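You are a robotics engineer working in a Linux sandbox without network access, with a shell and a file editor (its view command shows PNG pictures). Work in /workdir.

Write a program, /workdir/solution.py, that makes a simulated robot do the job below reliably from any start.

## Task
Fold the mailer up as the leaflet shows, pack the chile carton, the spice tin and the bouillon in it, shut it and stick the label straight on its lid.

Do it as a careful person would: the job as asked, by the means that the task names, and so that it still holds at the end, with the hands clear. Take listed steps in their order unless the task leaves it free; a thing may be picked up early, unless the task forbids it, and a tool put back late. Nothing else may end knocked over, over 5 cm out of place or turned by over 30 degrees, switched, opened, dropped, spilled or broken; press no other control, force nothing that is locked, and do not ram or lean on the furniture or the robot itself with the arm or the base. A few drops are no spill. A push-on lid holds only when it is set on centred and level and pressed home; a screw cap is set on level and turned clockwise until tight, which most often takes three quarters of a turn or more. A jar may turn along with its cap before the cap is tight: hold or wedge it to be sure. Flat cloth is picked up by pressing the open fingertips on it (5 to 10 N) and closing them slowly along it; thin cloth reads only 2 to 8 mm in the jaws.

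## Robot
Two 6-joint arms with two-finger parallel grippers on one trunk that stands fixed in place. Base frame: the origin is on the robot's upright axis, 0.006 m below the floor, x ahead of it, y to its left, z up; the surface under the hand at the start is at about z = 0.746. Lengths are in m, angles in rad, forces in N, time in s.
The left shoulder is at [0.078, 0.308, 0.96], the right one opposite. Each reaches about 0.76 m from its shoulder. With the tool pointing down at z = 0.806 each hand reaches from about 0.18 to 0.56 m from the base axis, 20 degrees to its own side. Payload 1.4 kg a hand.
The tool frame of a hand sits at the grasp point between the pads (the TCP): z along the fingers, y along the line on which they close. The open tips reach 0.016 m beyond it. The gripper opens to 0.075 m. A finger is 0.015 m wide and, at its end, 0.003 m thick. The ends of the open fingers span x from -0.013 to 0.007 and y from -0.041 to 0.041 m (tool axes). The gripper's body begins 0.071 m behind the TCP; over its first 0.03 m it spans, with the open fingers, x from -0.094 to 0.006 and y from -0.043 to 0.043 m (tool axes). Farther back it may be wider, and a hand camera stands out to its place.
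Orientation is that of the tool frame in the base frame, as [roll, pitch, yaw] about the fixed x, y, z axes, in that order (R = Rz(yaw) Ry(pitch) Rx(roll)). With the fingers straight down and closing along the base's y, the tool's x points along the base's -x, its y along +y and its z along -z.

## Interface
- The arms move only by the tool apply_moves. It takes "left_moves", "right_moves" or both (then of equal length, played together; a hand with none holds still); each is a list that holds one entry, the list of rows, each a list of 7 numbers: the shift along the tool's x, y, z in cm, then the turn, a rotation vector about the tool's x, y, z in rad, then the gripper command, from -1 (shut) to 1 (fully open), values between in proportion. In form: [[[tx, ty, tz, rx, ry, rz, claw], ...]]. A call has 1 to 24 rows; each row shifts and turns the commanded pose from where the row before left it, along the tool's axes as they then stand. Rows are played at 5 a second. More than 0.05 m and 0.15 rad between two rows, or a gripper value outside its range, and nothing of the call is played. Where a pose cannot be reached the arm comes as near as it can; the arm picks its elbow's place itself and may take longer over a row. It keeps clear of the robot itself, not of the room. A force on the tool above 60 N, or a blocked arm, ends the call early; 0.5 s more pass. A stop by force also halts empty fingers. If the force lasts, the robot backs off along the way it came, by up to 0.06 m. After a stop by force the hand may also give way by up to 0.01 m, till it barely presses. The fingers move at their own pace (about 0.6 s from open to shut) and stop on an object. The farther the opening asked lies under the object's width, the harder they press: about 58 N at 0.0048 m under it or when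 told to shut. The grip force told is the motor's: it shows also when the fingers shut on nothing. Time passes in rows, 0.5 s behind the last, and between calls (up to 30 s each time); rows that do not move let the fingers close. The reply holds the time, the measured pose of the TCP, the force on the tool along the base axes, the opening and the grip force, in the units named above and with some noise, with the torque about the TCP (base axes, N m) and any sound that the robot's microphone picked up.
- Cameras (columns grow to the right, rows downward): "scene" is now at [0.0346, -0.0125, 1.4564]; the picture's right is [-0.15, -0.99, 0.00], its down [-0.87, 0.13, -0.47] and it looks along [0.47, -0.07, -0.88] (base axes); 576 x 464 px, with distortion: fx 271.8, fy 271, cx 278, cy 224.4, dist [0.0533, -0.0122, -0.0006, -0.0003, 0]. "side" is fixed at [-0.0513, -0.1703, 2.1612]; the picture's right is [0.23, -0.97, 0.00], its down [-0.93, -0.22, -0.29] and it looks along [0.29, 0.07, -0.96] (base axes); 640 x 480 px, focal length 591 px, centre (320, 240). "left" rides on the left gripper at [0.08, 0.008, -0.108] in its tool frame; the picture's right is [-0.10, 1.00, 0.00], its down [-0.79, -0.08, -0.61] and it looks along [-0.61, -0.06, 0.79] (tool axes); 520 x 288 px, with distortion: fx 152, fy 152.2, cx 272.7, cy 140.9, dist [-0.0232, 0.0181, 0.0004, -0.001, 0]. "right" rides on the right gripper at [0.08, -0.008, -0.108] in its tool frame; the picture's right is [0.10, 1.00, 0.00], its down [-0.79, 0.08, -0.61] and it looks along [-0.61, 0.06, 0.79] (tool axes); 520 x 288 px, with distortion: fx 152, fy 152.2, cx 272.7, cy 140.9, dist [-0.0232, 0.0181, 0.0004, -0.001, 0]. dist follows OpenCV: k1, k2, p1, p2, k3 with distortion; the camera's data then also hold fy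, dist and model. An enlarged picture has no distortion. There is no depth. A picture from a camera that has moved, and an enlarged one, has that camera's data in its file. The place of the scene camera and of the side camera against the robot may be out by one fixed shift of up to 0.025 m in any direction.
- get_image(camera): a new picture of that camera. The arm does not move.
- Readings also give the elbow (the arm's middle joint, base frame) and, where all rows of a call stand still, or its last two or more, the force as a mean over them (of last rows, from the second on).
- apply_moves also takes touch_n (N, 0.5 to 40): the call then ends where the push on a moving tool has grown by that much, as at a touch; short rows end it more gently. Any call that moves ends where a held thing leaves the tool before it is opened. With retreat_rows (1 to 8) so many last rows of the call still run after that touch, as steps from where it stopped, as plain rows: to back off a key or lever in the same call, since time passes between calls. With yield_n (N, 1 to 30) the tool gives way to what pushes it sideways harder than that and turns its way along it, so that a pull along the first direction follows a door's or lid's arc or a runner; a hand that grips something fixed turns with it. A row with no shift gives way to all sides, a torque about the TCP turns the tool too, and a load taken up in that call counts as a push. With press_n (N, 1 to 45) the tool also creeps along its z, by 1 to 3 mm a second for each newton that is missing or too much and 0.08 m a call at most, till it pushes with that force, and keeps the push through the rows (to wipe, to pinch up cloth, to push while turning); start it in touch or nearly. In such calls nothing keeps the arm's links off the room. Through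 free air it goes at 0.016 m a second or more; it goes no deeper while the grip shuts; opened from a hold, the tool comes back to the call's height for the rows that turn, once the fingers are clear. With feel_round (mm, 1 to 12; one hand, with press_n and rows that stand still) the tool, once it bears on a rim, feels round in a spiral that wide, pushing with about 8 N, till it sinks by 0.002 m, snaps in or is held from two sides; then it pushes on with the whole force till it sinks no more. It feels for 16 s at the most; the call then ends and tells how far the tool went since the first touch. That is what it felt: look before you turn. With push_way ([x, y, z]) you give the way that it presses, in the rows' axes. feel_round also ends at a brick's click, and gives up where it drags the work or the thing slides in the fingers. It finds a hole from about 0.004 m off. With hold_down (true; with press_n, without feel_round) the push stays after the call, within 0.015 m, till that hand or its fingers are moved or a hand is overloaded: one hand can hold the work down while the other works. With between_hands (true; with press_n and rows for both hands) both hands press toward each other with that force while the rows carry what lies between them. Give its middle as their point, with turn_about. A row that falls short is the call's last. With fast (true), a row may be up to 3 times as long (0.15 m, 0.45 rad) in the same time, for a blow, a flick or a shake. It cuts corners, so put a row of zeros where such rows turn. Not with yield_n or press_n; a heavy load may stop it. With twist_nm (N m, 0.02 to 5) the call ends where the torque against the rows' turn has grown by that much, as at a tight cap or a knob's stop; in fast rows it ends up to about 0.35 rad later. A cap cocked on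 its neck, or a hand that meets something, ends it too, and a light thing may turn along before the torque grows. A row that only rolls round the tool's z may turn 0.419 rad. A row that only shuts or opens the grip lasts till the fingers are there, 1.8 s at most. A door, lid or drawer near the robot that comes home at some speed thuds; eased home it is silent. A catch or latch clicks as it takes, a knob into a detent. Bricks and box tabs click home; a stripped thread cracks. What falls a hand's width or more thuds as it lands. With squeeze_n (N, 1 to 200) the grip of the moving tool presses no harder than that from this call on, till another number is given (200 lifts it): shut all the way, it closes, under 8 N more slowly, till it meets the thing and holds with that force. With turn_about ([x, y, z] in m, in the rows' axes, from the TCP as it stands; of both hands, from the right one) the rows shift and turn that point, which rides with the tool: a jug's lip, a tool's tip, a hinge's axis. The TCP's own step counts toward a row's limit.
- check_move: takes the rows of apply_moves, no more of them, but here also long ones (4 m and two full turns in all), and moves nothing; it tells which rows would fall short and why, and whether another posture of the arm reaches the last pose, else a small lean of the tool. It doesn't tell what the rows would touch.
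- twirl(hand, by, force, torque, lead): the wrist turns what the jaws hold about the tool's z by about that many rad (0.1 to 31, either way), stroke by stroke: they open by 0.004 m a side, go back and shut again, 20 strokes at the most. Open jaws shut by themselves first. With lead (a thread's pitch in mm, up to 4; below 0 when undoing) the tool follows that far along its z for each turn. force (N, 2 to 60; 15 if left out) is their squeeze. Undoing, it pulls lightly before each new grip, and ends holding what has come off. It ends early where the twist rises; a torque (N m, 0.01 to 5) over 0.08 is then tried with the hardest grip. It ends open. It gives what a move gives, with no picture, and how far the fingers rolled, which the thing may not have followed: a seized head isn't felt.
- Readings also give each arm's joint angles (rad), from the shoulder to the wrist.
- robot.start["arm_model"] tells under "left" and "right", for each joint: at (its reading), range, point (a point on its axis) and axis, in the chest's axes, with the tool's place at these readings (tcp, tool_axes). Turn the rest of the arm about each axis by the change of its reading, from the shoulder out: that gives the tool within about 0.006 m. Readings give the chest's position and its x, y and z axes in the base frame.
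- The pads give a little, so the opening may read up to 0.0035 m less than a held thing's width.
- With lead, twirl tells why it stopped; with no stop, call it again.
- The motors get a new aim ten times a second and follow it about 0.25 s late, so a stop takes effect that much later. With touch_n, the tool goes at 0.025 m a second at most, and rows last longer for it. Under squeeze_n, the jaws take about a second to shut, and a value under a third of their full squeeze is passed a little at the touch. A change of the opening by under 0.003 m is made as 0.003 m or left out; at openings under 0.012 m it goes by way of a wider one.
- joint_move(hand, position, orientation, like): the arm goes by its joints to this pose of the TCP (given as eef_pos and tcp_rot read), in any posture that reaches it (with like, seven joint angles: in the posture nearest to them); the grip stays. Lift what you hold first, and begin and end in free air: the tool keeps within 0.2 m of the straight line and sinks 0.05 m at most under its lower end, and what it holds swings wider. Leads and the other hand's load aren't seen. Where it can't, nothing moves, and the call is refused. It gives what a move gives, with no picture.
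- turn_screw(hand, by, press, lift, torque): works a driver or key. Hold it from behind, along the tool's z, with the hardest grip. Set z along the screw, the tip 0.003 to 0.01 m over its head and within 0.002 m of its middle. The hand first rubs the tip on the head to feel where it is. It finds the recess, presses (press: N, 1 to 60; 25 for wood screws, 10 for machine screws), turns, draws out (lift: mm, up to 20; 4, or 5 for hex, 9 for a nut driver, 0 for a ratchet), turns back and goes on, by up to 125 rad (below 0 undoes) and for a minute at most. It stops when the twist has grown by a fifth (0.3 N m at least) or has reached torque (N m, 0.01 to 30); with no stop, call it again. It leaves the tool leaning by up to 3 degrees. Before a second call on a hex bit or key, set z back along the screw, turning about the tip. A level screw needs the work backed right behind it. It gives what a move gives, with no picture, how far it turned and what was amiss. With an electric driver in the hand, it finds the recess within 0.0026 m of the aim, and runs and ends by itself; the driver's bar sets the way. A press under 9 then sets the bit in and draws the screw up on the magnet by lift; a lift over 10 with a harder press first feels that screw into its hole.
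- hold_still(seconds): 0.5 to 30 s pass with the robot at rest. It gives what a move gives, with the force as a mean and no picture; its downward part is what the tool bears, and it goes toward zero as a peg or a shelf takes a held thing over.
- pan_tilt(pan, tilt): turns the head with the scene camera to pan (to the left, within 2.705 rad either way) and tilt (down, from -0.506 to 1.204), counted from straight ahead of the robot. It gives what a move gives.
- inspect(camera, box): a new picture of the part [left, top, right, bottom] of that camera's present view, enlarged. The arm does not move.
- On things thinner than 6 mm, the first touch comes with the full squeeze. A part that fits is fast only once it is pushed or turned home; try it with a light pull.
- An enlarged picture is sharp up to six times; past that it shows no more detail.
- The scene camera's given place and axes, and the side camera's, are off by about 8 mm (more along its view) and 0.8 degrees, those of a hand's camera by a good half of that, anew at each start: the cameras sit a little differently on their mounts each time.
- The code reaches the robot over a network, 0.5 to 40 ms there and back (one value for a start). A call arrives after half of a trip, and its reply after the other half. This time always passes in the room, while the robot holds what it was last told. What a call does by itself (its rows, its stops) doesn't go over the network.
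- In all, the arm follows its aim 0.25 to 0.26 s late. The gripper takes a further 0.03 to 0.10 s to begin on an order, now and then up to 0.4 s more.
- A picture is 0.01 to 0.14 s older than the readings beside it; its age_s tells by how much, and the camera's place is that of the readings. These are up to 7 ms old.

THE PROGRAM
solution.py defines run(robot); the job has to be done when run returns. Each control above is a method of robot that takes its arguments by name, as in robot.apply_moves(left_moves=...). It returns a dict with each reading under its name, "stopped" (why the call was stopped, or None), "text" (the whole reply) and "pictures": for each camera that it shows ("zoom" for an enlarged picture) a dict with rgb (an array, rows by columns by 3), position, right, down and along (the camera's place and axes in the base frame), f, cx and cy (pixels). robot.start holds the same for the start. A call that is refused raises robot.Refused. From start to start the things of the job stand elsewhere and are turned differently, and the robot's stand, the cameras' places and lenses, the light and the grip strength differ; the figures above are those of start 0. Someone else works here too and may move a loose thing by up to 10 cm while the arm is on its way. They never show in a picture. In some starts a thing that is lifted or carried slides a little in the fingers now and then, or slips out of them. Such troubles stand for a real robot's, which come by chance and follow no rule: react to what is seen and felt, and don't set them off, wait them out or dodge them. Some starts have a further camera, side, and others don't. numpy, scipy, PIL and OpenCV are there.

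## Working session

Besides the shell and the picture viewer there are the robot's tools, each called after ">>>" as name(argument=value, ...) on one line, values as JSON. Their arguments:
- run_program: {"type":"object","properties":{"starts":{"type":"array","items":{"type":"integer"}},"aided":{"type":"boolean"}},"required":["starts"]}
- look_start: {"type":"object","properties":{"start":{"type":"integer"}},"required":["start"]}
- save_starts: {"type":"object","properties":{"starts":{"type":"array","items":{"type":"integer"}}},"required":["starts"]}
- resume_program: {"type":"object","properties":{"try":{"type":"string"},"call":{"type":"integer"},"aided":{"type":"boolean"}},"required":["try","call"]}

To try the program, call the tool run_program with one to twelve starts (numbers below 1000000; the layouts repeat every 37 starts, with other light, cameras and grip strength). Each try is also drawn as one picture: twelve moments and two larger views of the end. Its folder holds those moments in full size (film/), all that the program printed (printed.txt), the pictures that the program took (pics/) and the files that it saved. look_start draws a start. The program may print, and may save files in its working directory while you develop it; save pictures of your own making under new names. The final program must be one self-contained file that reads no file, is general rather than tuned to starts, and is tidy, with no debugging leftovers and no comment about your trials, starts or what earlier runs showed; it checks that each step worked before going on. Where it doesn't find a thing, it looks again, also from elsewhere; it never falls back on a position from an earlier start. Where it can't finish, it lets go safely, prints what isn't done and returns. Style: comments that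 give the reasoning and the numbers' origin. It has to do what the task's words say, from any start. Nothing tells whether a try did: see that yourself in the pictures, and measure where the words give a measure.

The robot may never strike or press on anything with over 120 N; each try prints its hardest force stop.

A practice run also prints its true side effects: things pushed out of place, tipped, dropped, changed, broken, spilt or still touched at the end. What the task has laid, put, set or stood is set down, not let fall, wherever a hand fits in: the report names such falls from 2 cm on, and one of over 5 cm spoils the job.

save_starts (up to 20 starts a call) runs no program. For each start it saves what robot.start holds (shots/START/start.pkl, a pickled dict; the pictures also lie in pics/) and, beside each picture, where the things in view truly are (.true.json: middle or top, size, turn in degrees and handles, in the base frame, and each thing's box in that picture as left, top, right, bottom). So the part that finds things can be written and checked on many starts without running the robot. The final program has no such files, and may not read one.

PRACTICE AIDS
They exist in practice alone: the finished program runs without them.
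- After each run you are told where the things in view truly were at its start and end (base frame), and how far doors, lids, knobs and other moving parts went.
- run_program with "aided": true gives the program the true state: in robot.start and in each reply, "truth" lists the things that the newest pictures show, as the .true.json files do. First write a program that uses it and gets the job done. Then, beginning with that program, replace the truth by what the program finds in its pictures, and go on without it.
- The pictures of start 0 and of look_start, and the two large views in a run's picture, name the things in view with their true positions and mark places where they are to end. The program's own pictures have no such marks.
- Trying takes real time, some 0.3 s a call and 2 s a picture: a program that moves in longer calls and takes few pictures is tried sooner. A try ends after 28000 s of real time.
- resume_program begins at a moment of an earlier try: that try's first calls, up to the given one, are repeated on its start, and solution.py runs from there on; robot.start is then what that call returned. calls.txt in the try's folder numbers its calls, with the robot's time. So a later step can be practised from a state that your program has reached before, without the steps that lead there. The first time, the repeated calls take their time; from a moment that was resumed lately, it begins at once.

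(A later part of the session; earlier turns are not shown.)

```bash
cd /workdir && cat src/15_arm.py src/30_mailer.py && cat dev.py | head -160
```

```text
# Every hand pose below is that of the middle of the fingers' end, in the tool's axes.
TIP = frame(pos=(1 * MM, 0, 16 * MM))

# A moving joint trails its command by about this much (rad), which is its friction over its stiffness.
FRICTION_LAG = np.array([4, 21, 12, 11, 13, 11]) * MM
STIFFNESS = np.array([80, 80, 80, 10, 10, 10])       # N m a rad, from the force readings when pressing on the table

# Expected size of each error of an arm: a shift and a turn of each of its six links (a joint's zero is the
# turn about its axis), joint zeros, play, sag per N m of gravity, and the shift and turn of the camera's mount.
ERROR_SIZES = np.concatenate([np.tile([0.0015] * 3 + [0.008] * 3, 6), [0.015, 0.015, 0.02, 0.04, 0.04, 0.04],
                              [0.003] * 6, [1e-6, 0.0015, 0.0015, 0.008, 0.008, 1e-6], [0.004] * 3 + [0.008] * 3])
MOUNT_ERROR = slice(54, 60)
NO_LOAD = np.zeros((0, 3))


class Arm:
    """What is known of one arm: its errors, its last reading and the command it holds."""

    def __init__(self, side, start):
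        self.side = side
        self.sign = 1 if side == "right" else -1        # its side along the mailer's x
        self.chain = Chain(start["arm_model"][side], np.array(start["chest position"]))
        self.set_errors(np.zeros(len(ERROR_SIZES)))
        self.lag = FRICTION_LAG.copy()
        self.way = np.zeros(6)      # which way each joint was last driven, -1 to 1
        self.trim = np.zeros(6)     # what the readings asked to be added to the command
        self.push = np.zeros(3)     # the force (N) that the fingertips are to exert
        self.claw = 1.0
        self.holding = False
        self.load = NO_LOAD         # points on what it carries, in the hand's frame
        self.mount = None           # its camera's told pose in the hand's frame
        self.read(start)
        self.adopt()

    def read(self, reply):
        rot = Rotation.from_euler("xyz", reply[self.side + "_tcp_rot"]).as_matrix()
        self.told = frame(rot, reply[self.side + "_eef_pos"])
        self.q = self.chain.solve(self.told)[0]
        self.width = reply[self.side + "_grip_width"]
        self.force = np.array(reply.get(self.side + "_mean force", reply[self.side + "_force"]))

    def adopt(self):
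        """Take the measured pose as the commanded one, as the robot does after a stop."""
        self.command, self.aim, self.goal = self.told, self.q, self.pose
        self.way, self.trim, self.push = np.zeros(6), np.zeros(6), np.zeros(3)

    def set_errors(self, errors):
        self.errors = errors
        self.offsets = errors[36:42] + np.sum(errors[:36].reshape(6, 6)[:, 3:] * self.chain.axes, axis=1)
        self.bends = [frame(pos=point) @ small_pose(v) @ frame(pos=-point)
                      for point, v in zip(self.chain.points, errors[:36].reshape(6, 6))]

    def weight_torques(self, q):
        """Gravity's torque at each joint, from rough link masses (kg); the calibration scales it."""
        tool, points, axes = self.chain.links(q)
        places = np.array([points[0], (points[1] + points[2]) / 2, (points[2] + points[3]) / 2, points[4],
                           carry(tool, self.chain.wrist), carry(tool, [-0.04, 0, -0.08])])
        masses = np.triu(np.tile([0, 1.4, 1.0, 0.45, 0.35, 0.7], (6, 1)))
        levers = masses @ places - masses.sum(1)[:, None] * points
        return 9.81 * (axes[:, 1] * levers[:, 0] - axes[:, 0] * levers[:, 1])

    def true_pose(self, q, way=0, torques=None):
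        """Where the fingertips truly are at these joint readings."""
        zeros, play, sag = self.errors[36:54].reshape(3, 6)
        angles = q + zeros + play * way + sag * (self.weight_torques(q) if torques is None else torques)
        pose = np.eye(4)
        for bend, point, axis, angle in zip(self.bends, self.chain.points, self.chain.axes, angles - self.chain.zero):
            rot = turn(axis, angle)
            pose = pose @ bend @ frame(rot, point - rot @ point)
        return pose @ self.chain.tool @ TIP

    @property
    def pose(self):
        return self.true_pose(self.q, self.way)

    def angles_for(self, pose, way=0):
        """The joint readings at which the fingertips are truly at this pose, and their margin to the limits."""
        nominal = pose @ inverse(TIP)
        for _ in range(3):
            q = self.chain.solve(nominal)[0]
            nominal = pose @ inverse(self.true_pose(q, way)) @ self.chain.pose(q)
        return self.chain.solve(nominal)

    def roughly(self, pose):
        """As angles_for, but quicker and to a degree or so: for planning."""
        q, margin = self.chain.solve(pose @ inverse(TIP))
        return q - self.offsets, margin

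    def lead_for(self, q, push):
        """How far each joint's command has to lead for the fingertips to exert a force."""
        tool, points, axes = self.chain.links(q)
        return np.cross(axes, (tool @ TIP)[:3, 3] - points) @ push / STIFFNESS

    def row_to(self, q):
        """The row that brings the joints to q: each is led by its friction lag the way it is going."""
        self.way = np.clip(self.way + (q - self.aim) / 0.002, -1, 1)
        self.aim = q
        lead = self.lag * self.way + self.trim + self.lead_for(q, self.push)
        pose = self.chain.pose(np.clip(q + lead, *(self.chain.limits + (0.02, -0.02)).T))
        step, self.command = inverse(self.command) @ pose, pose
        spin = Rotation.from_matrix(step[:3, :3]).as_rotvec()
        return [*map(float, 100 * step[:3, 3]), *map(float, spin), float(self.claw)]


def halves(row):
    """Two rows that together make this one."""
    shift, spin = np.array(row[:3]) / 2, np.array(row[3:6]) / 2
    later = Rotation.from_rotvec(-spin).apply(shift)
    return [[*map(float, part), *map(float, spin), row[6]] for part in (shift, later)]


def pointing(along, edge):
    """Tool axes with the fingers pointing along one direction and their straight edge (camera side) toward another."""
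    z = unit(along)
    x = unit(edge - z * (z @ edge))
    return np.column_stack([x, np.cross(z, x), z])


def leaning(arm, out, back=0, spin=0):
    """Tool axes (in the mailer's) of a hand that leans to its own side and back toward the robot, in degrees.
    Its camera is on the robot's side; a spin of 90 brings that to the hand's own side."""
    return (turn(EY, arm.sign * out * DEG) @ turn(EX, back * DEG) @ turn(EZ, arm.sign * spin * DEG)
            @ pointing(-EZ, -EY))


def claw_for(opening):
    return float(np.clip(opening / 0.0375 - 1, -1, 1))


class Step:
    """A pose for the fingertips, the force (N) and the opening (m) they are to have there, and the fewest rows to it."""

    def __init__(self, pose, push=None, opening=None, rows=1, folds=None):
        self.pose, self.push, self.opening, self.rows, self.folds = pose, push, opening, rows, folds

    def held(self, seconds):
        return [self, Step(self.pose, self.push, rows=round(5 * seconds), folds=self.folds)]


class Hands:
    """Moves both arms along paths of true fingertip poses."""

    def __init__(self, robot):
        self.robot = robot
        self.arms = {side: Arm(side, robot.start) for side in SIDES}
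        self.left, self.right = self.arms["left"], self.arms["right"]
        self.clicks = 0

    def read(self, reply):
        self.clicks += reply["text"].count("click")
        for arm in self.arms.values():
            arm.read(reply)

    def play(self, rows, **options):
        try:
            reply = self.robot.apply_moves(**{arm.side + "_moves": [r] for arm, r in rows.items()}, **options)
        except self.robot.Refused as refusal:
            reply = self.robot.hold_still(seconds=0.5) | {"stopped": str(refusal)}
        self.read(reply)
        short = [arm for arm in rows if arm.side + " hand out of reach" in reply["text"]]
        for arm in self.arms.values() if reply["stopped"] else short:
            self.restate(arm)
        return reply["stopped"] or ("out of reach" if short else None)

    def restate(self, arm):
        """After a stop or a row that fell short the robot's commanded pose is unknown: give it outright."""
        angles = Rotation.from_matrix(arm.told[:3, :3]).as_euler("xyz")
        arm.adopt()
        try:
            self.read(self.robot.joint_move(hand=arm.side, position=arm.told[:3, 3].tolist(), orientation=angles.tolist()))
        except self.robot.Refused:
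            pass

    def move(self, paths, pace=0.025, by_joints=False, rest=2, **options):
        """Take each arm through its steps (equally many for each), at up to `pace` m a row; tell why it stopped."""
        paths = {arm: [s if isinstance(s, Step) else Step(s) for s in (path if isinstance(path, list) else [path])]
                 for arm, path in paths.items()}
        rows = {arm: [] for arm in paths}
        for steps in zip(*paths.values()):
            legs = [(arm, step, arm.angles_for(step.pose, arm.way)[0]) for arm, step in zip(paths, steps)]
            count = 1
            for arm, step, angles in legs:
                # A row may turn 0.15 rad; 0.1 leaves room for the friction leads changing sides.
                gap = inverse(arm.goal) @ step.pose
                spin = max(np.linalg.norm(rotvec(gap[:3, :3])), *np.abs(angles - arm.aim))
                count = max(count, step.rows, np.linalg.norm(gap[:3, 3]) / pace, spin / 0.1)
            count = int(np.ceil(count))
            for arm, step, angles in legs:
                aim, push, claw = arm.aim, arm.push, arm.claw
                if np.allclose(step.pose, arm.goal):
                    angles = aim
                for t in np.arange(1, count + 1) / count:
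                    if step.push is not None:
                        arm.push = push + t * (step.push - push)
                    if step.opening is not None:
                        arm.claw = claw + t * (claw_for(step.opening) - claw)
                    if by_joints or angles is aim:
                        rows[arm].append(arm.row_to(aim + t * (angles - aim)))
                    else:
                        rows[arm].append(arm.row_to(arm.angles_for(blend(arm.goal, step.pose, t), arm.way)[0]))
                arm.goal = step.pose
        for arm in rows:
            rows[arm] += [[0.0] * 6 + [float(arm.claw)]] * rest
        holds = {arm: Step(arm.goal, arm.push, rows=3) for arm in self.arms.values() if arm not in rows and arm.push.any()}
        stopped = self.play_all(rows, **options)
        if stopped and holds:       # a stop also lets off the hand that stood still
            self.move(holds)
        return stopped

    def play_all(self, rows, **options):
        """Play any number of rows, halving those that are too long for one."""
        steps, todo = [], list(zip(*rows.values()))
        while todo:
            step = todo.pop(0)
            if all(np.linalg.norm(row[:3]) < 4.9 and np.linalg.norm(row[3:6]) < 0.148 for row in step):
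                steps.append(step)
            else:
                todo[:0] = zip(*map(halves, step))
        for first in range(0, len(steps), 24):
            stopped = self.play(dict(zip(rows, map(list, zip(*steps[first:first + 24])))), **options)
            if stopped:
                return stopped
        return None

    def settle(self, *arms, within=0.8 * MM, tries=3):
        """In free air: correct the command by the readings until the fingertips are where they should be."""
        for _ in range(tries):
            off = [arm for arm in arms if np.linalg.norm(arm.pose[:3, 3] - arm.goal[:3, 3]) > within]
            if not off:
                return
            for arm in off:
                error = arm.aim - arm.q
                moves = np.abs(error) > 0.0012
                onward = moves & (error * arm.way > 0)
                arm.trim = np.clip(np.where(onward, arm.trim + error, np.where(moves, 0, arm.trim)), -0.03, 0.03)
                arm.way = np.where(moves & ~onward, np.sign(error), arm.way)
            self.play_all({arm: [arm.row_to(arm.aim), arm.row_to(arm.aim)] for arm in off})


# ------------------------------------------------------- the mailer's panels

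def oblong(x0, x1, y0, y1):
    return [(x0, y0), (x1, y0), (x1, y1), (x0, y1)]


def list_panels():
    """For each panel: its parent, a point on their crease, the way it lies from there, and its corners (flat, mm)."""
    panels = {
        "floor": (None, (0, 0), EX, oblong(-103.3, 103.3, -66.5, 66.5)),
        "front wall": ("floor", (0, -66.5), -EY, oblong(-100, 100, -129.4, -66.5)),
        "back wall": ("floor", (0, 66.5), EY, oblong(-100, 100, 66.5, 129.5)),
        "lid": ("back wall", (0, 129.5), EY, oblong(-92, 92, 129.5, 259)),
        "tuck flap": ("lid", (0, 259), EY, [(-87, 259), (87, 259), (87, 299), (80.7, 310.7), (69, 316.9),
                                            (-69, 316.9), (-80.7, 310.7), (-87, 299)])}
    ear = np.array([(100, 70.5), (162.5, 70.5), (162.5, 111.8), (138, 124.8), (100, 127.4)])
    wing = [(92, 133.7), (104, 136), (115.7, 143.2), (131, 161.3), (146, 187), (146, 234.4), (92, 253)]
    for side, sign in (("left ", -1), ("right ", 1)):
        for name, parent, crease, corners in (
                ("front ear", "front wall", 100, ear * (1, -1)), ("back ear", "back wall", 100, ear),
                ("outer wall", "floor", 103.3, oblong(103.3, 166.3, -68, 68)),
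                ("wall top", side + "outer wall", 166.3, oblong(166.3, 173.2, -63.7, 63.7)),
                ("inner wall", side + "wall top", 173.2, [(173.2, -63.4), (234.7, -60.5), (234.7, 60.5), (173.2, 63.4)]),
                ("lid wing", "lid", 92, wing)):
            panels[side + name] = (parent, (sign * crease, 0), sign * EX, np.multiply(corners, (sign, 1)))
    return {name: (parent, np.append(crease, 0) * MM, np.cross(way, EZ), np.pad(corners, ((0, 0), (0, 1))) * MM)
            for name, (parent, crease, way, corners) in panels.items()}


PANELS = list_panels()
LEVERS = {"back wall": 0.25, "lid": 0.19}     # how far the card reaches from a crease, where that is much over 0.07 m


def panel_skin(name):
    """A panel's two faces, and its narrow sides: each with its outward normal and whether it is a crease."""
    corners = PANELS[name][3]
    creases = [panel[1:3] for other, panel in PANELS.items() if name in (other, panel[0]) and other != "floor"]
    sides = []
    for a, b in zip(corners, np.roll(corners, -1, axis=0)):
        normal = np.cross(b - a, EZ)
        creased = any(np.abs(np.cross([a, b] - point, axis)).max() < MM for point, axis in creases)
        sides.append((np.array([end + up * CARD * EZ for end in (a, b) for up in (-0.5, 0.5)]),
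                      normal * np.sign(normal @ (a - corners.mean(0))), creased))
    return (corners - CARD / 2 * EZ, corners + CARD / 2 * EZ), sides


SKINS = {name: panel_skin(name) for name in PANELS}


@lru_cache(maxsize=512)
def folded_frames(angles):
    frames = {None: NO_MOVE}
    for angle, (name, (parent, crease, axis, _)) in zip(angles, PANELS.items()):
        rot = turn(axis, angle * DEG)
        frames[name] = frames[parent] @ frame(rot, crease - rot @ crease)
    return frames


class Mailer:
    """Where the mailer is and how far each crease is folded (degrees)."""

    def __init__(self, pose, angles=None):
        self.pose = pose
        self.angles = dict.fromkeys(PANELS, 0.0) | (angles or {})

    def folded(self, folds=None):
        """For each panel, the pose that takes its flat coordinates to the mailer's, with some creases set otherwise."""
        return folded_frames(tuple((self.angles | (folds or {})).values()))

    def corners(self):
        return np.vstack([carry(self.pose @ self.folded()[name], panel[3]) for name, panel in PANELS.items()])

    def looks(self, eye):
        """The shapes that show from a point, from far to near. The card is teal (1) but for its cut edges (0)."""
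        frames, layers = self.folded(), []
        for name, (faces, sides) in SKINS.items():
            pose = self.pose @ frames[name]
            seen_from = (eye - pose[:3, 3]) @ pose[:3, :3]
            shapes = [(side, int(creased)) for side, normal, creased in sides if normal @ (seen_from - side[0]) > 0]
            shapes.append((faces[int(seen_from[2] > 0)], 1))
            layers.append((carry(pose, faces[0].mean(0))[2], [(carry(pose, points), value) for points, value in shapes]))
        return [shape for _, shapes in sorted(layers, key=lambda layer: layer[0]) for shape in shapes]

    def hand(self, at, rot, part=(0, 0, 0)):
        """The hand's pose with a part of it (mm from the middle of the tips) at a point (mm, the mailer's axes)."""
        return self.pose @ frame(rot, np.multiply(at, MM)) @ frame(pos=np.multiply(part, -MM))

    def way(self, vector):
        return self.pose[:3, :3] @ np.asarray(vector, float)


# ---------------------------------------------------------------- dev helpers
import pickle, os, time, sys, io, traceback
from PIL import Image
cv2.setNumThreads(1)
np.set_printoptions(precision=4, suppress=True, linewidth=170)
class D:
    job=None; T0=None; M0=None; k=0; out=None; truth={}; seen={}; dry=False; use_truth=False; quiet=False; keep=True; t0=time.process_time()
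def say(*a,loud=False):
    t=' '.join(' '.join(str(x) for x in a).split())
    if D.dry or loud: print(t)
    if not D.dry:
        D.out=D.out or open('log.txt','w'); D.out.write(t+'\n'); D.out.flush()
def extra(r): return [l for l in r['text'].split('\n') if l and not l.startswith(('time:','left_','right_','chest ','head pan','stops so far')) and 'joints allow' not in l]
class Rec:
    def __init__(s, robot, n=0):
        s.r = robot; s.start = robot.start; s.Refused = robot.Refused; s.n = n; s.last = robot.start; s.note(s.start)
    def note(s,r):
        if 'time' in r: s.time=r['time']
        for t in r.get('truth',()): D.truth[t['name']]=t|{'n':s.n}
    def __getattr__(s, name):
        def f(**k):
            try: r = getattr(s.r, name)(**k)
            except s.Refused as e: say('!! refused',s.n,name,e); raise
            if name=='check_move': return r
            s.n += 1; s.last = r; s.note(r); e=extra(r)
            if e and name not in ('get_image','inspect','pan_tilt'): say('!!',s.n,where(),*e)
            return r
        return f
def where():
    f=sys._getframe(1)
    while f and ('job' not in f.f_locals or f.f_code.co_name[0]=='<'): f=f.f_back
    return f.f_code.co_name if f else ''
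SHORT={'front wall':'F','back wall':'B','lid':'lid','tuck flap':'tuck'}
for _s in SIDES:
    for _a,_b in (('front ear','fe'),('back ear','be'),('outer wall','o'),('wall top','t'),('inner wall','i'),('lid wing','w')): SHORT[_s+' '+_a]=_s[0].upper()+_b
def read_pose(r,s): return frame(Rotation.from_euler('xyz',r[s+'_tcp_rot']).as_matrix(), r[s+'_eef_pos'])
def ints(v,k=1): return ','.join(str(int(round(x*k))) for x in v)
def changed(k,v):
    if isinstance(v,str) and D.seen.get(k)==v or not isinstance(v,str) and abs(D.seen.get(k,0)-v)<(1 if abs(v)<4 else 2.5): return False
    D.seen[k]=v; return True
def tru():
    t=D.truth; out=[]
    for n in ('mailer',*PACKS,'label','label feeder'):
        if n in t:
            m=t[n]; M=f"{n.split()[-1][:3].upper()}{ints(m['centre'],1000)}/{m['yaw']:.0f}/{m['tilt']}"
            if changed(n,M): out.append(M)
    return ' '.join(out+[f"{b}{t['mailer '+a]['now']:.{int(abs(t['mailer '+a]['now'])<4)}f}" for a,b in SHORT.items() if 'mailer '+a in t and changed(b,t['mailer '+a]['now'])])
def TM():
    t=D.truth; c=np.array(t['mailer']['centre']); a=[t['mailer']['yaw']*DEG]
    for n,o in (('right outer wall',0),('left outer wall',np.pi),('back wall',-np.pi/2),('front wall',np.pi/2)):
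        if t.get('mailer '+n,{}).get('n')==t['mailer']['n']: d=t['mailer '+n]['pivot']-c; a.append(a[0]+wrap(np.arctan2(d[1],d[0])+o-a[0]))
    return frame(turn(EZ,np.mean(a)),c)
def true_pose(n):
    t=D.truth[n]; return D.M0@inverse(D.T0)@(TM() if n=='mailer' else frame(turn(EZ,t['yaw']*DEG),t['centre']))
def show(tag,arms):
    j=D.job; M=j.mailer.pose; f=lambda T:carry(inverse(M),T[:3,3])*1000; r=j.hands.robot
    say(r.n,tag,*[f"{a.side[0]}{ints(f(a.goal))} e{ints(f(a.pose)-f(a.goal))} f{ints(a.force@M[:3,:3])}"+(f" w{a.width*1000:.1f}/{r.last[a.side+'_grip_force']:.0f}" if a.width>.001 and r.last.get(a.side+'_grip_force',0)>1.5 else '') for a in arms],'|',tru())
def save_pic(rgb,name=None):
    im=np.ascontiguousarray(rgb); n=D.job.hands.robot.n; cv2.putText(im,str(n),(5,25),0,.8,(255,255,0),2); D.k+=1; Image.fromarray(im).save(name or f's{D.k:02d}.png')
def snap(arm=None,at=(0,20,30),w=260):
    j=D.job; v=j.eyes.view(arm,None if arm and w==260 else carry(j.mailer.pose,np.array(at)*MM)+w*MM*BALL); save_pic(np.uint8(np.clip(v.rgb*220,0,255)))
def hook(owner,name):
    def deco(f):
        old=getattr(owner,name) if owner else globals()[name]; g=lambda *a,**k:f(old,*a,**k)
        setattr(owner,name,g) if owner else globals().__setitem__(name,g)
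    return deco
@hook(Hands,'move')
def _(old,s,paths,**k):
    st=old(s,paths,**k)
    if not D.dry and (st or not k.get('by_joints')): show(where(),paths)
    elif not D.dry and (t:=tru()): say(s.robot.n,where(),'travel |',t)
    return st
@hook(Mover,'plan')
def _(old,s,m,beside=None):
    t=time.process_time(); c=old(s,m,beside)
    if m.free and c>8 and (D.dry or not D.quiet): say('plan',m.arm.side[0],m.make.__qualname__.replace('.<locals>.make',''),' '.join(f'{k}={v:.2g}' if abs(v)<1 else f'{k}={v:.0f}' for k,v in m.settings.items()),'|',*[f'{SHORT.get(k,k)}:{v:.0f}' for k,v in s.strains(m.arm,m.steps(),m.touch,beside).items() if v>1],f'({time.process_time()-t:.0f}s)')
    return c
@hook(Mover,'easiest')
def _(old,s,ms):
    D.quiet=True; c,m=old(s,ms); D.quiet=False
    if not D.dry and c>5: say('easiest',m.arm.side[0],m.make.__qualname__.split('.')[0],ints(m.settings.values()),*[f'{SHORT.get(k,k)}:{v:.0f}' for k,v in s.strains(m.arm,m.steps(),m.touch).items() if v>1])
    return c,m
@hook(None,'choose_work_place')
def _(old,*a): T=old(*a); t=ints(place_of(T)*(100,100,1/DEG)); changed('place',t) and say('place',t); return T
_print=print
def print(*a,**k):
    if not D.dry and str(a[0]).strip() and sys._getframe(1).f_code.co_name!='say': say('>>',*a)
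    _print(*a,**k)
@hook(Mover,'clear_way')
def _(old,s,arm,pose,o):
    w=old(s,arm,pose,o); S=s.way_strains(arm,[arm.aim,*w,arm.roughly(pose)[0]],o)
    if S.max()>max(S[0],S[-1])+5 or S.max()>30: say('travel strain',where(),arm.side[0],ints([S[0],S.max(),S[-1]]))
    return w
D.lags={}
@hook(Mover,'travel')
def _(old,s,arm,*a,**k):
    old(s,arm,*a,**k)
    if k.get('rest',0)>=2 and not D.dry: D.lags.setdefault(arm.side,[]).append((arm.chain.solve(arm.command)[0]-arm.q,arm.way,arm.q,arm.weight_torques(arm.q))); pickle.dump(D.lags,open('lags.pkl','wb'))
@hook(Job,'recheck')
def _(old,s,name,camera=None,*a,**k):
    ok=old(s,name,camera,*a,**k); e=''
    if ok and name in D.truth and D.M0 is not None: T=s.room.things[name].pose; G=inverse(true_pose(name))@T; e=f'err {ints(G[:3,3],1000)}/{wrap(place_of(G)[2]/DEG,180):.0f}'
    if not D.dry: say(s.hands.robot.n,'recheck',name,camera and camera.side,ok,f'{D.match:.2f}',e)
    return ok
@hook(None,'likeness')
def _(old,*a): D.match=old(*a); return D.match
@hook(None,'seek_leaflet')
def _(old,*a): r=old(*a); say('leaflet',f'{r[0]:.2f}',ints(r[1].pose[:3,3],1000)); return r
@hook(None,'fit_errors')
def _(old,shots,*a):
    M=old(shots,*a); say('calibrated on',len(shots),'shots')
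    if 'mailer' in D.truth: D.M0,D.T0=M,TM(); say('gauge',ints(place_of(inverse(D.T0)@M)*(1000,1000,1/DEG)),round((M-D.T0)[2,3]*1000))
    return M
@hook(None,'fit_mailer')
def _(old,view,mailer,creases,unsure):
    t=time.process_time(); match,seen=old(view,mailer,creases,unsure); n=D.job.hands.robot.n; e=[]; true=None
    if D.M0 is not None and D.job.room.slack==0 and D.truth['mailer']['n']==n:
        true=Mailer(true_pose('mailer'),{k:D.truth['mailer '+k]['now'] for k in SHORT if 'mailer '+k in D.truth}); g=place_of(inverse(true.pose)@seen.pose)*(1000,1000,1/DEG)
        if np.abs(g*(1,1,3)).max()>1.5: e.append(f'{g[0]:.1f},{g[1]:.1f}/{g[2]:.1f}')
        tot=lambda m,k:m.angles[k]+m.angles[k.replace('inner wall','wall top')]*('inner' in k)
        e+=[f'{SHORT[k]}{tot(true,k):.0f}{tot(seen,k)-tot(true,k):+.0f}' for k in creases if abs(tot(seen,k)-tot(true,k))>(2 if 'wall' in k else 4)]
    if e or match<.93: say(n,'look',f'{match:.2f}',*e)
    if true is None: say(n,'seen',f'{match:.2f}',ints(place_of(seen.pose)*(1000,1000,1/DEG)),*[f'{SHORT[k]}{seen.angles[k]:.0f}' for k in creases if changed('s'+k,seen.angles[k])])
    if D.keep:
        d=dict(view.__dict__); d['rgb']=cv2.imencode('.png',np.uint8(np.round(view.rgb*(view.white+1))))[1]; d['open']=cv2.imencode('.png',np.uint8(view.open*255))[1]
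        pickle.dump((d,mailer.__dict__,creases,unsure,true and true.__dict__),open(f'look{n:03d}.pkl','wb'))
    if D.use_truth and true:
        for k in SIDES: true.angles[k+' wall top']=true.angles[k+' inner wall']=(true.angles[k+' wall top']+true.angles[k+' inner wall'])/2
        return 1,true
    return match,seen
class _P(pickle.Pickler):
    def persistent_id(s,o):
        if isinstance(o,Rec): return 'robot'
        if isinstance(o,type) and globals().get(o.__name__) is o and o is not Rotation: return o.__name__
def checkpoint(name):
    j=D.job; r=j.hands.robot
    for v in j.eyes.whole.values(): v.rgb=v.open=None
    if not D.dry: _P(open(name+'.pkl','wb')).dump((j,r.n,D.M0,D.T0,D.truth))
    say(f'== {name} call {r.n} t{r.time:.0f} cpu{time.process_time()-D.t0:.0f}')
def begin(robot,path=None):
    r=Rec(robot)
    if not path: D.job=Job(r); return D.job
    u=pickle.Unpickler(open('/workdir/runs/'+path+'.pkl','rb')); u.persistent_load=lambda k:r if k=='robot' else globals()[k]
    D.job,r.n,D.M0,D.T0,t=u.load(); D.truth=t|D.truth; return D.job
def phases(job,*fs):
    try:
        for f in fs: f(job); checkpoint(f.__name__)
    except Exception: say('FAIL',repr(sys.exc_info()[1]),*[f'{f.name}:{f.lineno}' for f in traceback.extract_tb(sys.exc_info()[2]) if f.name[0] not in '_<'][-5:])
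    try: snap()
    except Exception: pass
    print(' '*3000)
```

```bash
cd /workdir && cat src/35_plan.py && sed -n 1,110p src/40_eyes.py && cat exp/k4.py exp/full.py sm lg
```

```text
# ------------------------------------------------------------- keeping clear

def hand_surface():
    """Points (m) all over a shut hand and its camera, and for each the finger it moves with (-1, 1; 0 for none)."""
    points = []
    for back in (1, 8, 16, 26, 36, 46, 54, 64, 76):        # each finger is a plate with one straight and one slanting edge
        slant, thick = np.interp(back, (0, 54, 64), (-6, -58, -94)), np.interp(back, (0, 16, 66), (2.3, 5.5, 25))
        points += [(x, side * y, -back, side) for x in np.linspace(slant, 6, int((6 - slant) / 13) + 2)
                   for side in (-1, 1) for y in (0, thick)]
    points += [(x, y, -back, 0) for back in (87, 102, 117) for x in np.linspace(-95, 5, 8) for y in np.linspace(-44, 44, 7)
               if back == 87 or abs(y) == 44 or x in (-95, 5)]
    points += [(x, y, -back, 0) for x in (68, 85, 102) for y in (-28, -9, 9, 28) for back in (116, 135, 155)]
    points += [(x, y, -130, 0) for x in (20, 36, 52) for y in (-15, 15)]
    return np.array(points)[:, :3] * MM, np.array(points)[:, 3:] * EY / 2


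HAND_POINTS, HAND_SPREAD = hand_surface()
FINGERS = [np.flatnonzero(side * HAND_SPREAD[:, 1] > 0) for side in (-1, 1)]
# Balls (tool axes; centre and radius) that cover a hand, for keeping the arms apart. With those of the wrist
# and forearm in arm_balls they were sized to agree with check_move.
HAND_BALLS = np.array([(0, 0, 0, 12), (-25, 0, -40, 33), (-75, 19, -75, 27), (-75, -19, -75, 27), (-10, 16, -80, 31),
                       (-10, -16, -80, 31), (86, 0, -125, 24), (36, 0, -120, 20), (-44, 0, -130, 34),
                       (-45, 0, -175, 34)]) * MM
WRIST_BALLS = slice(8, None)


def arm_balls(arm, q):
    tool, joints, _ = arm.chain.links(q)
    motor = joints[4] + 0.85 * (joints[4] - carry(tool, arm.chain.wrist))
    others = [joints[3], motor, (3 * joints[3] + joints[2]) / 4, (joints[3] + joints[2]) / 2]
    return np.vstack([carry(tool, HAND_BALLS[:, :3]), others]), np.append(HAND_BALLS[:, 3], (0.049, 0.03, 0.03, 0.03))


def sides_of(corners):
    """Outward normals of a convex polygon's sides, and their distances from the origin."""
    corners = corners[:, :2]
    runs = np.roll(corners, -1, axis=0) - corners
    normals = runs[:, ::-1] * (1, -1) / np.linalg.norm(runs, axis=1, keepdims=True)
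    normals *= np.sign(np.sum((corners - corners.mean(0)) * normals, axis=1, keepdims=True))
    return normals, np.sum(corners * normals, axis=1)


PANEL_SIDES = {name: sides_of(panel[3]) for name, panel in PANELS.items()}
PANEL_DOTS = {name: np.array([dot for dot in grid_mm(range(-220, 235, 24), range(-120, 317, 24)) if np.all(normals @ dot[:2] < offsets)]).reshape(-1, 3)
              for name, (normals, offsets) in PANEL_SIDES.items()}


CUBE = grid_mm(*[(-1000, 1000)] * 3)


class Block:
    """A box-shaped thing: its pose and half its size."""

    def __init__(self, pose, size):
        self.pose, self.half = pose, np.divide(size, 2)

    def corners(self, wider=0):
        return carry(self.pose, CUBE * (self.half + wider))

    def distance(self, points):
        beyond = np.abs(carry(inverse(self.pose), points)) - self.half
        return np.linalg.norm(np.maximum(beyond, 0), axis=-1) + np.minimum(beyond.max(-1), 0)


class Flap:
    """A panel of the mailer where it stands."""

    def __init__(self, name, pose):
        self.name, self.back = name, inverse(pose)

    def distance(self, points):
        """The points start with a hand's. Card is thin, so a finger that has points on both sides counts as through."""
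        local, (normals, offsets) = carry(self.back, points), PANEL_SIDES[self.name]
        beside, above = (local[:, :2] @ normals.T - offsets).max(1), local[:, 2]
        gaps = np.hypot(np.maximum(beside, 0), above)
        for finger in FINGERS if gaps.min() < 10 * MM else ():
            facing = finger[beside[finger] < 0]
            if len(facing) and above[facing].min() < 0 < above[facing].max():
                through = facing[above[facing] * (above[facing].max() + above[facing].min()) <= 0]
                gaps[through] = -np.minimum(gaps[through], -beside[through])
        return gaps - CARD / 2


def raised_flaps(mailer, folds=None):
    frames = mailer.folded(folds)
    return [Flap(name, mailer.pose @ frames[name]) for name, panel in PANELS.items()
            if max(panel[3] @ frames[name][2, :3]) + frames[name][2, 3] > 8 * MM]


# Seen face on and far from the floor, the open lid's parts are known only to about 14 mm.
LID_PARTS = {"lid", "tuck flap", "left lid wing", "right lid wing"}

# The plate that carries the arms juts out over the table. The hands also stay out from under it.
PLATE = Block(frame(pos=(0, 0, 0.82)), (0.32, 1.1, 0.2))


def shortfall(gaps, wanted):
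    """By how many mm the nearest gap is under the wanted one; further such gaps add a little, to show the way out."""
    short = np.maximum(wanted - gaps / MM, 0)
    return short.max(initial=0) + 0.03 * short.sum()


class Room:
    """All that the arms have to keep clear of."""

    def __init__(self, mailer, table):
        self.mailer, self.table, self.things = mailer, table, {}
        self.packed = []        # the corners of the packs that show in the mailer, in its frame
        self.slack = 0.025      # how much farther to keep from things as long as the arms' errors are unknown
        self.caution = 0.0      # and how much farther from the robot itself, once it has refused a move

    def body_strains(self, balls, radii, others, kind=""):
        radii = radii + self.caution
        apart = (np.linalg.norm(balls[:, None] - others[0], axis=-1) - others[1]).min(1) - radii
        return {kind + "plate": shortfall(PLATE.distance(balls) - radii, 17), kind + "arm": shortfall(apart, 22)}

    def strains(self, arm, pose, q, opening, flaps, others, touch={}, load=NO_LOAD):
        """How much (about mm) a hand's pose and its arm's posture lack of the wanted gaps. `others` are the other arm's balls;
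        `touch` tells for things and flaps how many mm of the fingers may touch them."""
        balls, radii = arm_balls(arm, q)
        hand = np.vstack([HAND_POINTS + opening * HAND_SPREAD, load])
        points = np.vstack([carry(pose, hand), balls[WRIST_BALLS]])
        sizes = np.append(np.zeros(len(hand)), radii[WRIST_BALLS])
        behind = np.concatenate([-HAND_POINTS[:, 2] / MM, np.zeros(len(load)), np.full(len(radii[WRIST_BALLS]), 200)])
        out = self.body_strains(balls, radii, others)
        out["table"] = shortfall((points[:, 2] - sizes)[behind > 40] - self.table, 12)
        for name, thing in [*self.things.items(), *((flap.name, flap) for flap in flaps)]:
            slack = self.slack + (name in LID_PARTS and LID_PARTS.isdisjoint(touch)) * 0.014
            gaps, beyond = thing.distance(points) - sizes - slack, behind - touch.get(name, -50)
            if gaps.min() < 8 * MM:
                out[name] = max(out.get(name, 0), shortfall(gaps[beyond > 0], np.minimum(beyond[beyond > 0] / 7, 8)))
        return out


def search(cost, free, start=None):
    """The values of the `free` settings, each (preferred, least, most), that cost least: a pattern search from
    the preferred ones, and from random ones as long as these leave a real strain."""
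    best, low, high = np.array(list(free.values()), float).reshape(-1, 3).T
    preferred, span, random = best.copy(), high - low, np.random.default_rng(0)

    def total(values):
        return cost(dict(zip(free, values))) + 4 * np.sum(((values - preferred) / span) ** 2)

    def descend(values):
        least = total(values)
        for share in (0.2, 0.1, 0.05, 0.025):
            moved = least > 0.3
            while moved:
                moved = False
                for change in np.vstack([np.diag(span), -np.diag(span)]) * share:
                    tried = np.clip(values + change, low, high)
                    if (tried != values).any() and (worth := total(tried)) < least - 0.02:
                        values, least, moved = tried, worth, True
        return least, values

    least, best = descend(preferred if start is None else np.array([start[name] for name in free]))
    for _ in range(2):
        if least > 7:
            worth, values = descend(min(random.uniform(low, high, (40, len(span))), key=total))
            if worth < least:
                least, best = worth, values
    return dict(zip(free, best))


# ------------------------------------------------------------ finding things

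PACKS = {"chile carton": (0.095, 0.052, 0.018), "spice tin": (0.075, 0.048, 0.017), "bouillon": (0.07, 0.046, 0.016)}
# The label is 70 x 100 mm. It lies on the dark feeder, and its front 24 mm stick out over the peeling edge.
FEEDER_SIZE = (0.12, 0.118, 0.075)
LABEL_ON_FEEDER = frame(pos=(0, -0.033, 0.0375))
LABEL_CORNERS = grid_mm((-35, 35), (-50, 50))
# The leaflet is an A3 board that leans back by 30 degrees, with two rows of five teal drawings.
LEAFLET_FACE = frame(turn(EX, 60 * DEG))
# The middle and half the extent (x, y, turn) of all the places where a thing may be.
ANYWHERE = (0.48, 0, 0), (0.36, 0.7, np.pi)
FACING_THE_ROBOT = (0.48, 0, -90 * DEG), (0.36, 0.7, 75 * DEG)

BALL = np.array([unit(way) for way in grid_mm(*[(-1, 0, 1)] * 3) if way.any()])


class Feeder(Block):
    def label(self):
        return Block(self.pose @ LABEL_ON_FEEDER, (0.07, 0.1, 0))

    def distance(self, points):
        return np.minimum(super().distance(points), self.label().distance(points) - 5 * MM)


def around(points, radius):
    return (points[:, None] + radius * BALL).reshape(-1, 3)


def allowing(view, mask):
    """A mask as a mark's picture: what is hidden may or may not fit."""
    return soft(view.open * mask + (1 - view.open) * 0.45)


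def paleness(view):
    return np.clip((view.rgb.min(-1) - 0.3) / 0.2, 0, 1)


def seek_leaflet(view, table):
    columns = np.arange(-160, 161, 80)
    drawings = carry(LEAFLET_FACE, grid_mm([*(columns - 14), *(columns + 14)], (55, 75, 182, 202)))
    paper = carry(LEAFLET_FACE, grid_mm(range(-200, 201, 40), (14, 148, 255)))
    red, green, _ = cv2.split(soft(view.rgb))
    greener = cv2.morphologyEx((green - red) / (green + red + 0.1), cv2.MORPH_TOPHAT, np.ones((31, 31)))
    marks = [(drawings, allowing(view, greener > 0.04)), (paper, allowing(view, paleness(view) * (greener < 0.04)))]
    score, foot = best_place(view, marks, table, (0.7, -0.3, -90 * DEG), (0.3, 0.5, 45 * DEG), (0.015, 0.015, 5 * DEG))
    return score, Block(foot @ LEAFLET_FACE @ frame(pos=(0, 0.15, -0.04)), (0.43, 0.31, 0.1))


def seek_feeder(view, table):
    """A pale patch with dark on three sides, and the pale table beyond that."""
    pale, dark = allowing(view, paleness(view)), allowing(view, (1 - paleness(view)) * (1 - view.coloured("mailer")))
    marks = [(grid_mm((-26, 0, 26), (-8, 16, 40)), pale), (grid_mm((-40, 0, 40), (62, 78)), dark),
             *((grid_mm((x,), (-5, 25, 55)), dark) for x in (-47, 47)), (grid_mm((-125, 125), (-40, 10, 60), (-40,)), pale)]
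    score, pose = best_place(view, [(carry(LABEL_ON_FEEDER, points), picture) for points, picture in marks],
                             table + FEEDER_SIZE[2] / 2, *FACING_THE_ROBOT, (0.012, 0.012, 15 * DEG))
    return score, Feeder(pose, FEEDER_SIZE)


def seek_pack(view, table, name, size):
    half, colour = np.divide(size, 2), filled(view.coloured(name), 5)
    top = grid_mm((-750, -250, 250, 750), (-600, 0, 600), (1000,)) * half
    beside = np.vstack([grid_mm((-1, 1), (0,)), grid_mm((-0.6, 0.6), (-1, 1))]) / MM * (half + 0.02)
    marks = [(top, allowing(view, colour)), (beside, allowing(view, 1 - colour))]
    score, pose = best_place(view, marks, table + half[2], ANYWHERE[0], (*ANYWHERE[1][:2], np.pi / 2), (0.015, 0.015, 30 * DEG))
    return score, Block(pose, size)


def seek_mailer(view, mailer, region):
    dots = np.vstack([carry(mailer.folded()[name], dots) for name, dots in PANEL_DOTS.items()])
    marks = [(dots, allowing(view, view.coloured("mailer")))]
    return best_place(view, marks, mailer.pose[2, 3], *region, (0.025, 0.025, 10 * DEG))


def fit_shape(view, target, pose, corners, free=(0, 1, 5)):
    """Fit a convex shape's pose to a picture of it; `free` tells which of small_pose's numbers may change.
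    Gives the likeness and the pose."""
    def posed(changes):
        return pose @ small_pose(np.eye(6)[:, free] @ changes)

    def draw(changes, level):
        return view.paint([(carry(posed(changes), corners), 1)], level)

    pixel = view.pixel_size(pose)
    steps, spreads = np.repeat([[pixel, pixel / np.abs(corners).max()], [0.02, 0.3]], 3, axis=1)[:, free]
    levels = np.clip(np.array([6, 6, 3, 1.5, 0.7]) * MM / pixel, 1, 24).astype(int)
    changes = fit_picture(view, target, draw, steps, spreads, levels)
    return likeness(view, target, draw(changes, 2), 2), posed(changes)


def share_shown(view, thing):
    return view.sample(view.project(carry(thing.pose, np.vstack([CUBE, BALL]) * thing.half))[None], view.open).mean()


def fit_pack(view, name, pack, free=(0, 1, 5)):
    near = view.paint([(pack.corners(0.025), 1)])
    return fit_shape(view, near * filled(view.coloured(name), int(0.012 / view.pixel_size(pack.pose)) | 1), pack.pose, CUBE * pack.half, free)


def fit_feeder(view, feeder):
    """Only the label's part that lies on the feeder's dark top is used."""
    top = carry(feeder.pose @ LABEL_ON_FEEDER, grid_mm((-50, 50), (-12, 72)))
    view.open = view.open * view.paint([(top, 1)])
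    light = soft(view.rgb.min(-1))
    dark, pale = np.percentile(light[view.open > 0.5], (20, 80)) if view.open.max() > 0.5 else (0, 1)
    target = filled(np.clip(3 * (light - dark) / (pale - dark + 1e-3) - 1, 0, 1), int(0.008 / view.pixel_size(feeder.pose)) | 1)
    match, label = fit_shape(view, target, feeder.pose @ LABEL_ON_FEEDER, LABEL_CORNERS)
    return match * (pale > 1.6 * dark), label @ inverse(LABEL_ON_FEEDER)


def fit_mailer(view, mailer, creases, unsure):
exec(open('/workdir/exp/full.py').read())
def run(robot):
    j=begin(robot,'060_start31/packing'); j.room.packed=[grid_mm((-85,85),(-50,55),(0,22))]
    @hook(None,'wing_push')
    def _(old,job,arm):
        f=old(job,arm)
        def play(job,arm,steps):
            say('settings',ints(f.settings.values()))
            for i,s in enumerate(steps):
                job.move(arm,[s])
                if i in (0,2,4,7) and D.k<4: snap()
        f.play=play; return f
    phases(j, lid_flaps, shutting, labelling)
@hook(None,'label_offset')
def _(old,j):
    r=old(j); say('label offset',None if r is None else ints(r*(1000,1000,1/DEG))); return r
def run(robot):
    phases(begin(robot), *STAGES.values())
#!/bin/bash
# ./sm [run]: one summary paragraph for each start of the newest run
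r=${1:-$(ls -d runs/* | tail -1 | sed 's/runs.//;s/_.*//')}
for d in runs/${r}_*; do echo "## $d: $(grep "^==\|^>>\|^FAIL\|^place\|^easiest\|strain\|^!!" $d/log.txt | sed 's/^== \([a-z_]*\) call \([0-9]*\).*/[\1 \2]/;s/While trying to //;s/the commanded pose is now the measured one//;s/travel strain/T/' | cut -c1-${W:-130} | uniq | tr '\n' ';' | cut -c1-${N:-1500})"; done
#!/bin/bash
# ./lg start from to : log lines of the newest run of that start between two call numbers
d=$(ls -d runs/*start$1 | tail -1); awk -v a=$2 -v b=${3:-9999} '{for(i=1;i<=2;i++) if($i ~ /^[0-9]+$/){n=$i;break}} n>=a && n<=b' $d/log.txt | cut -c1-${W:-150}
```

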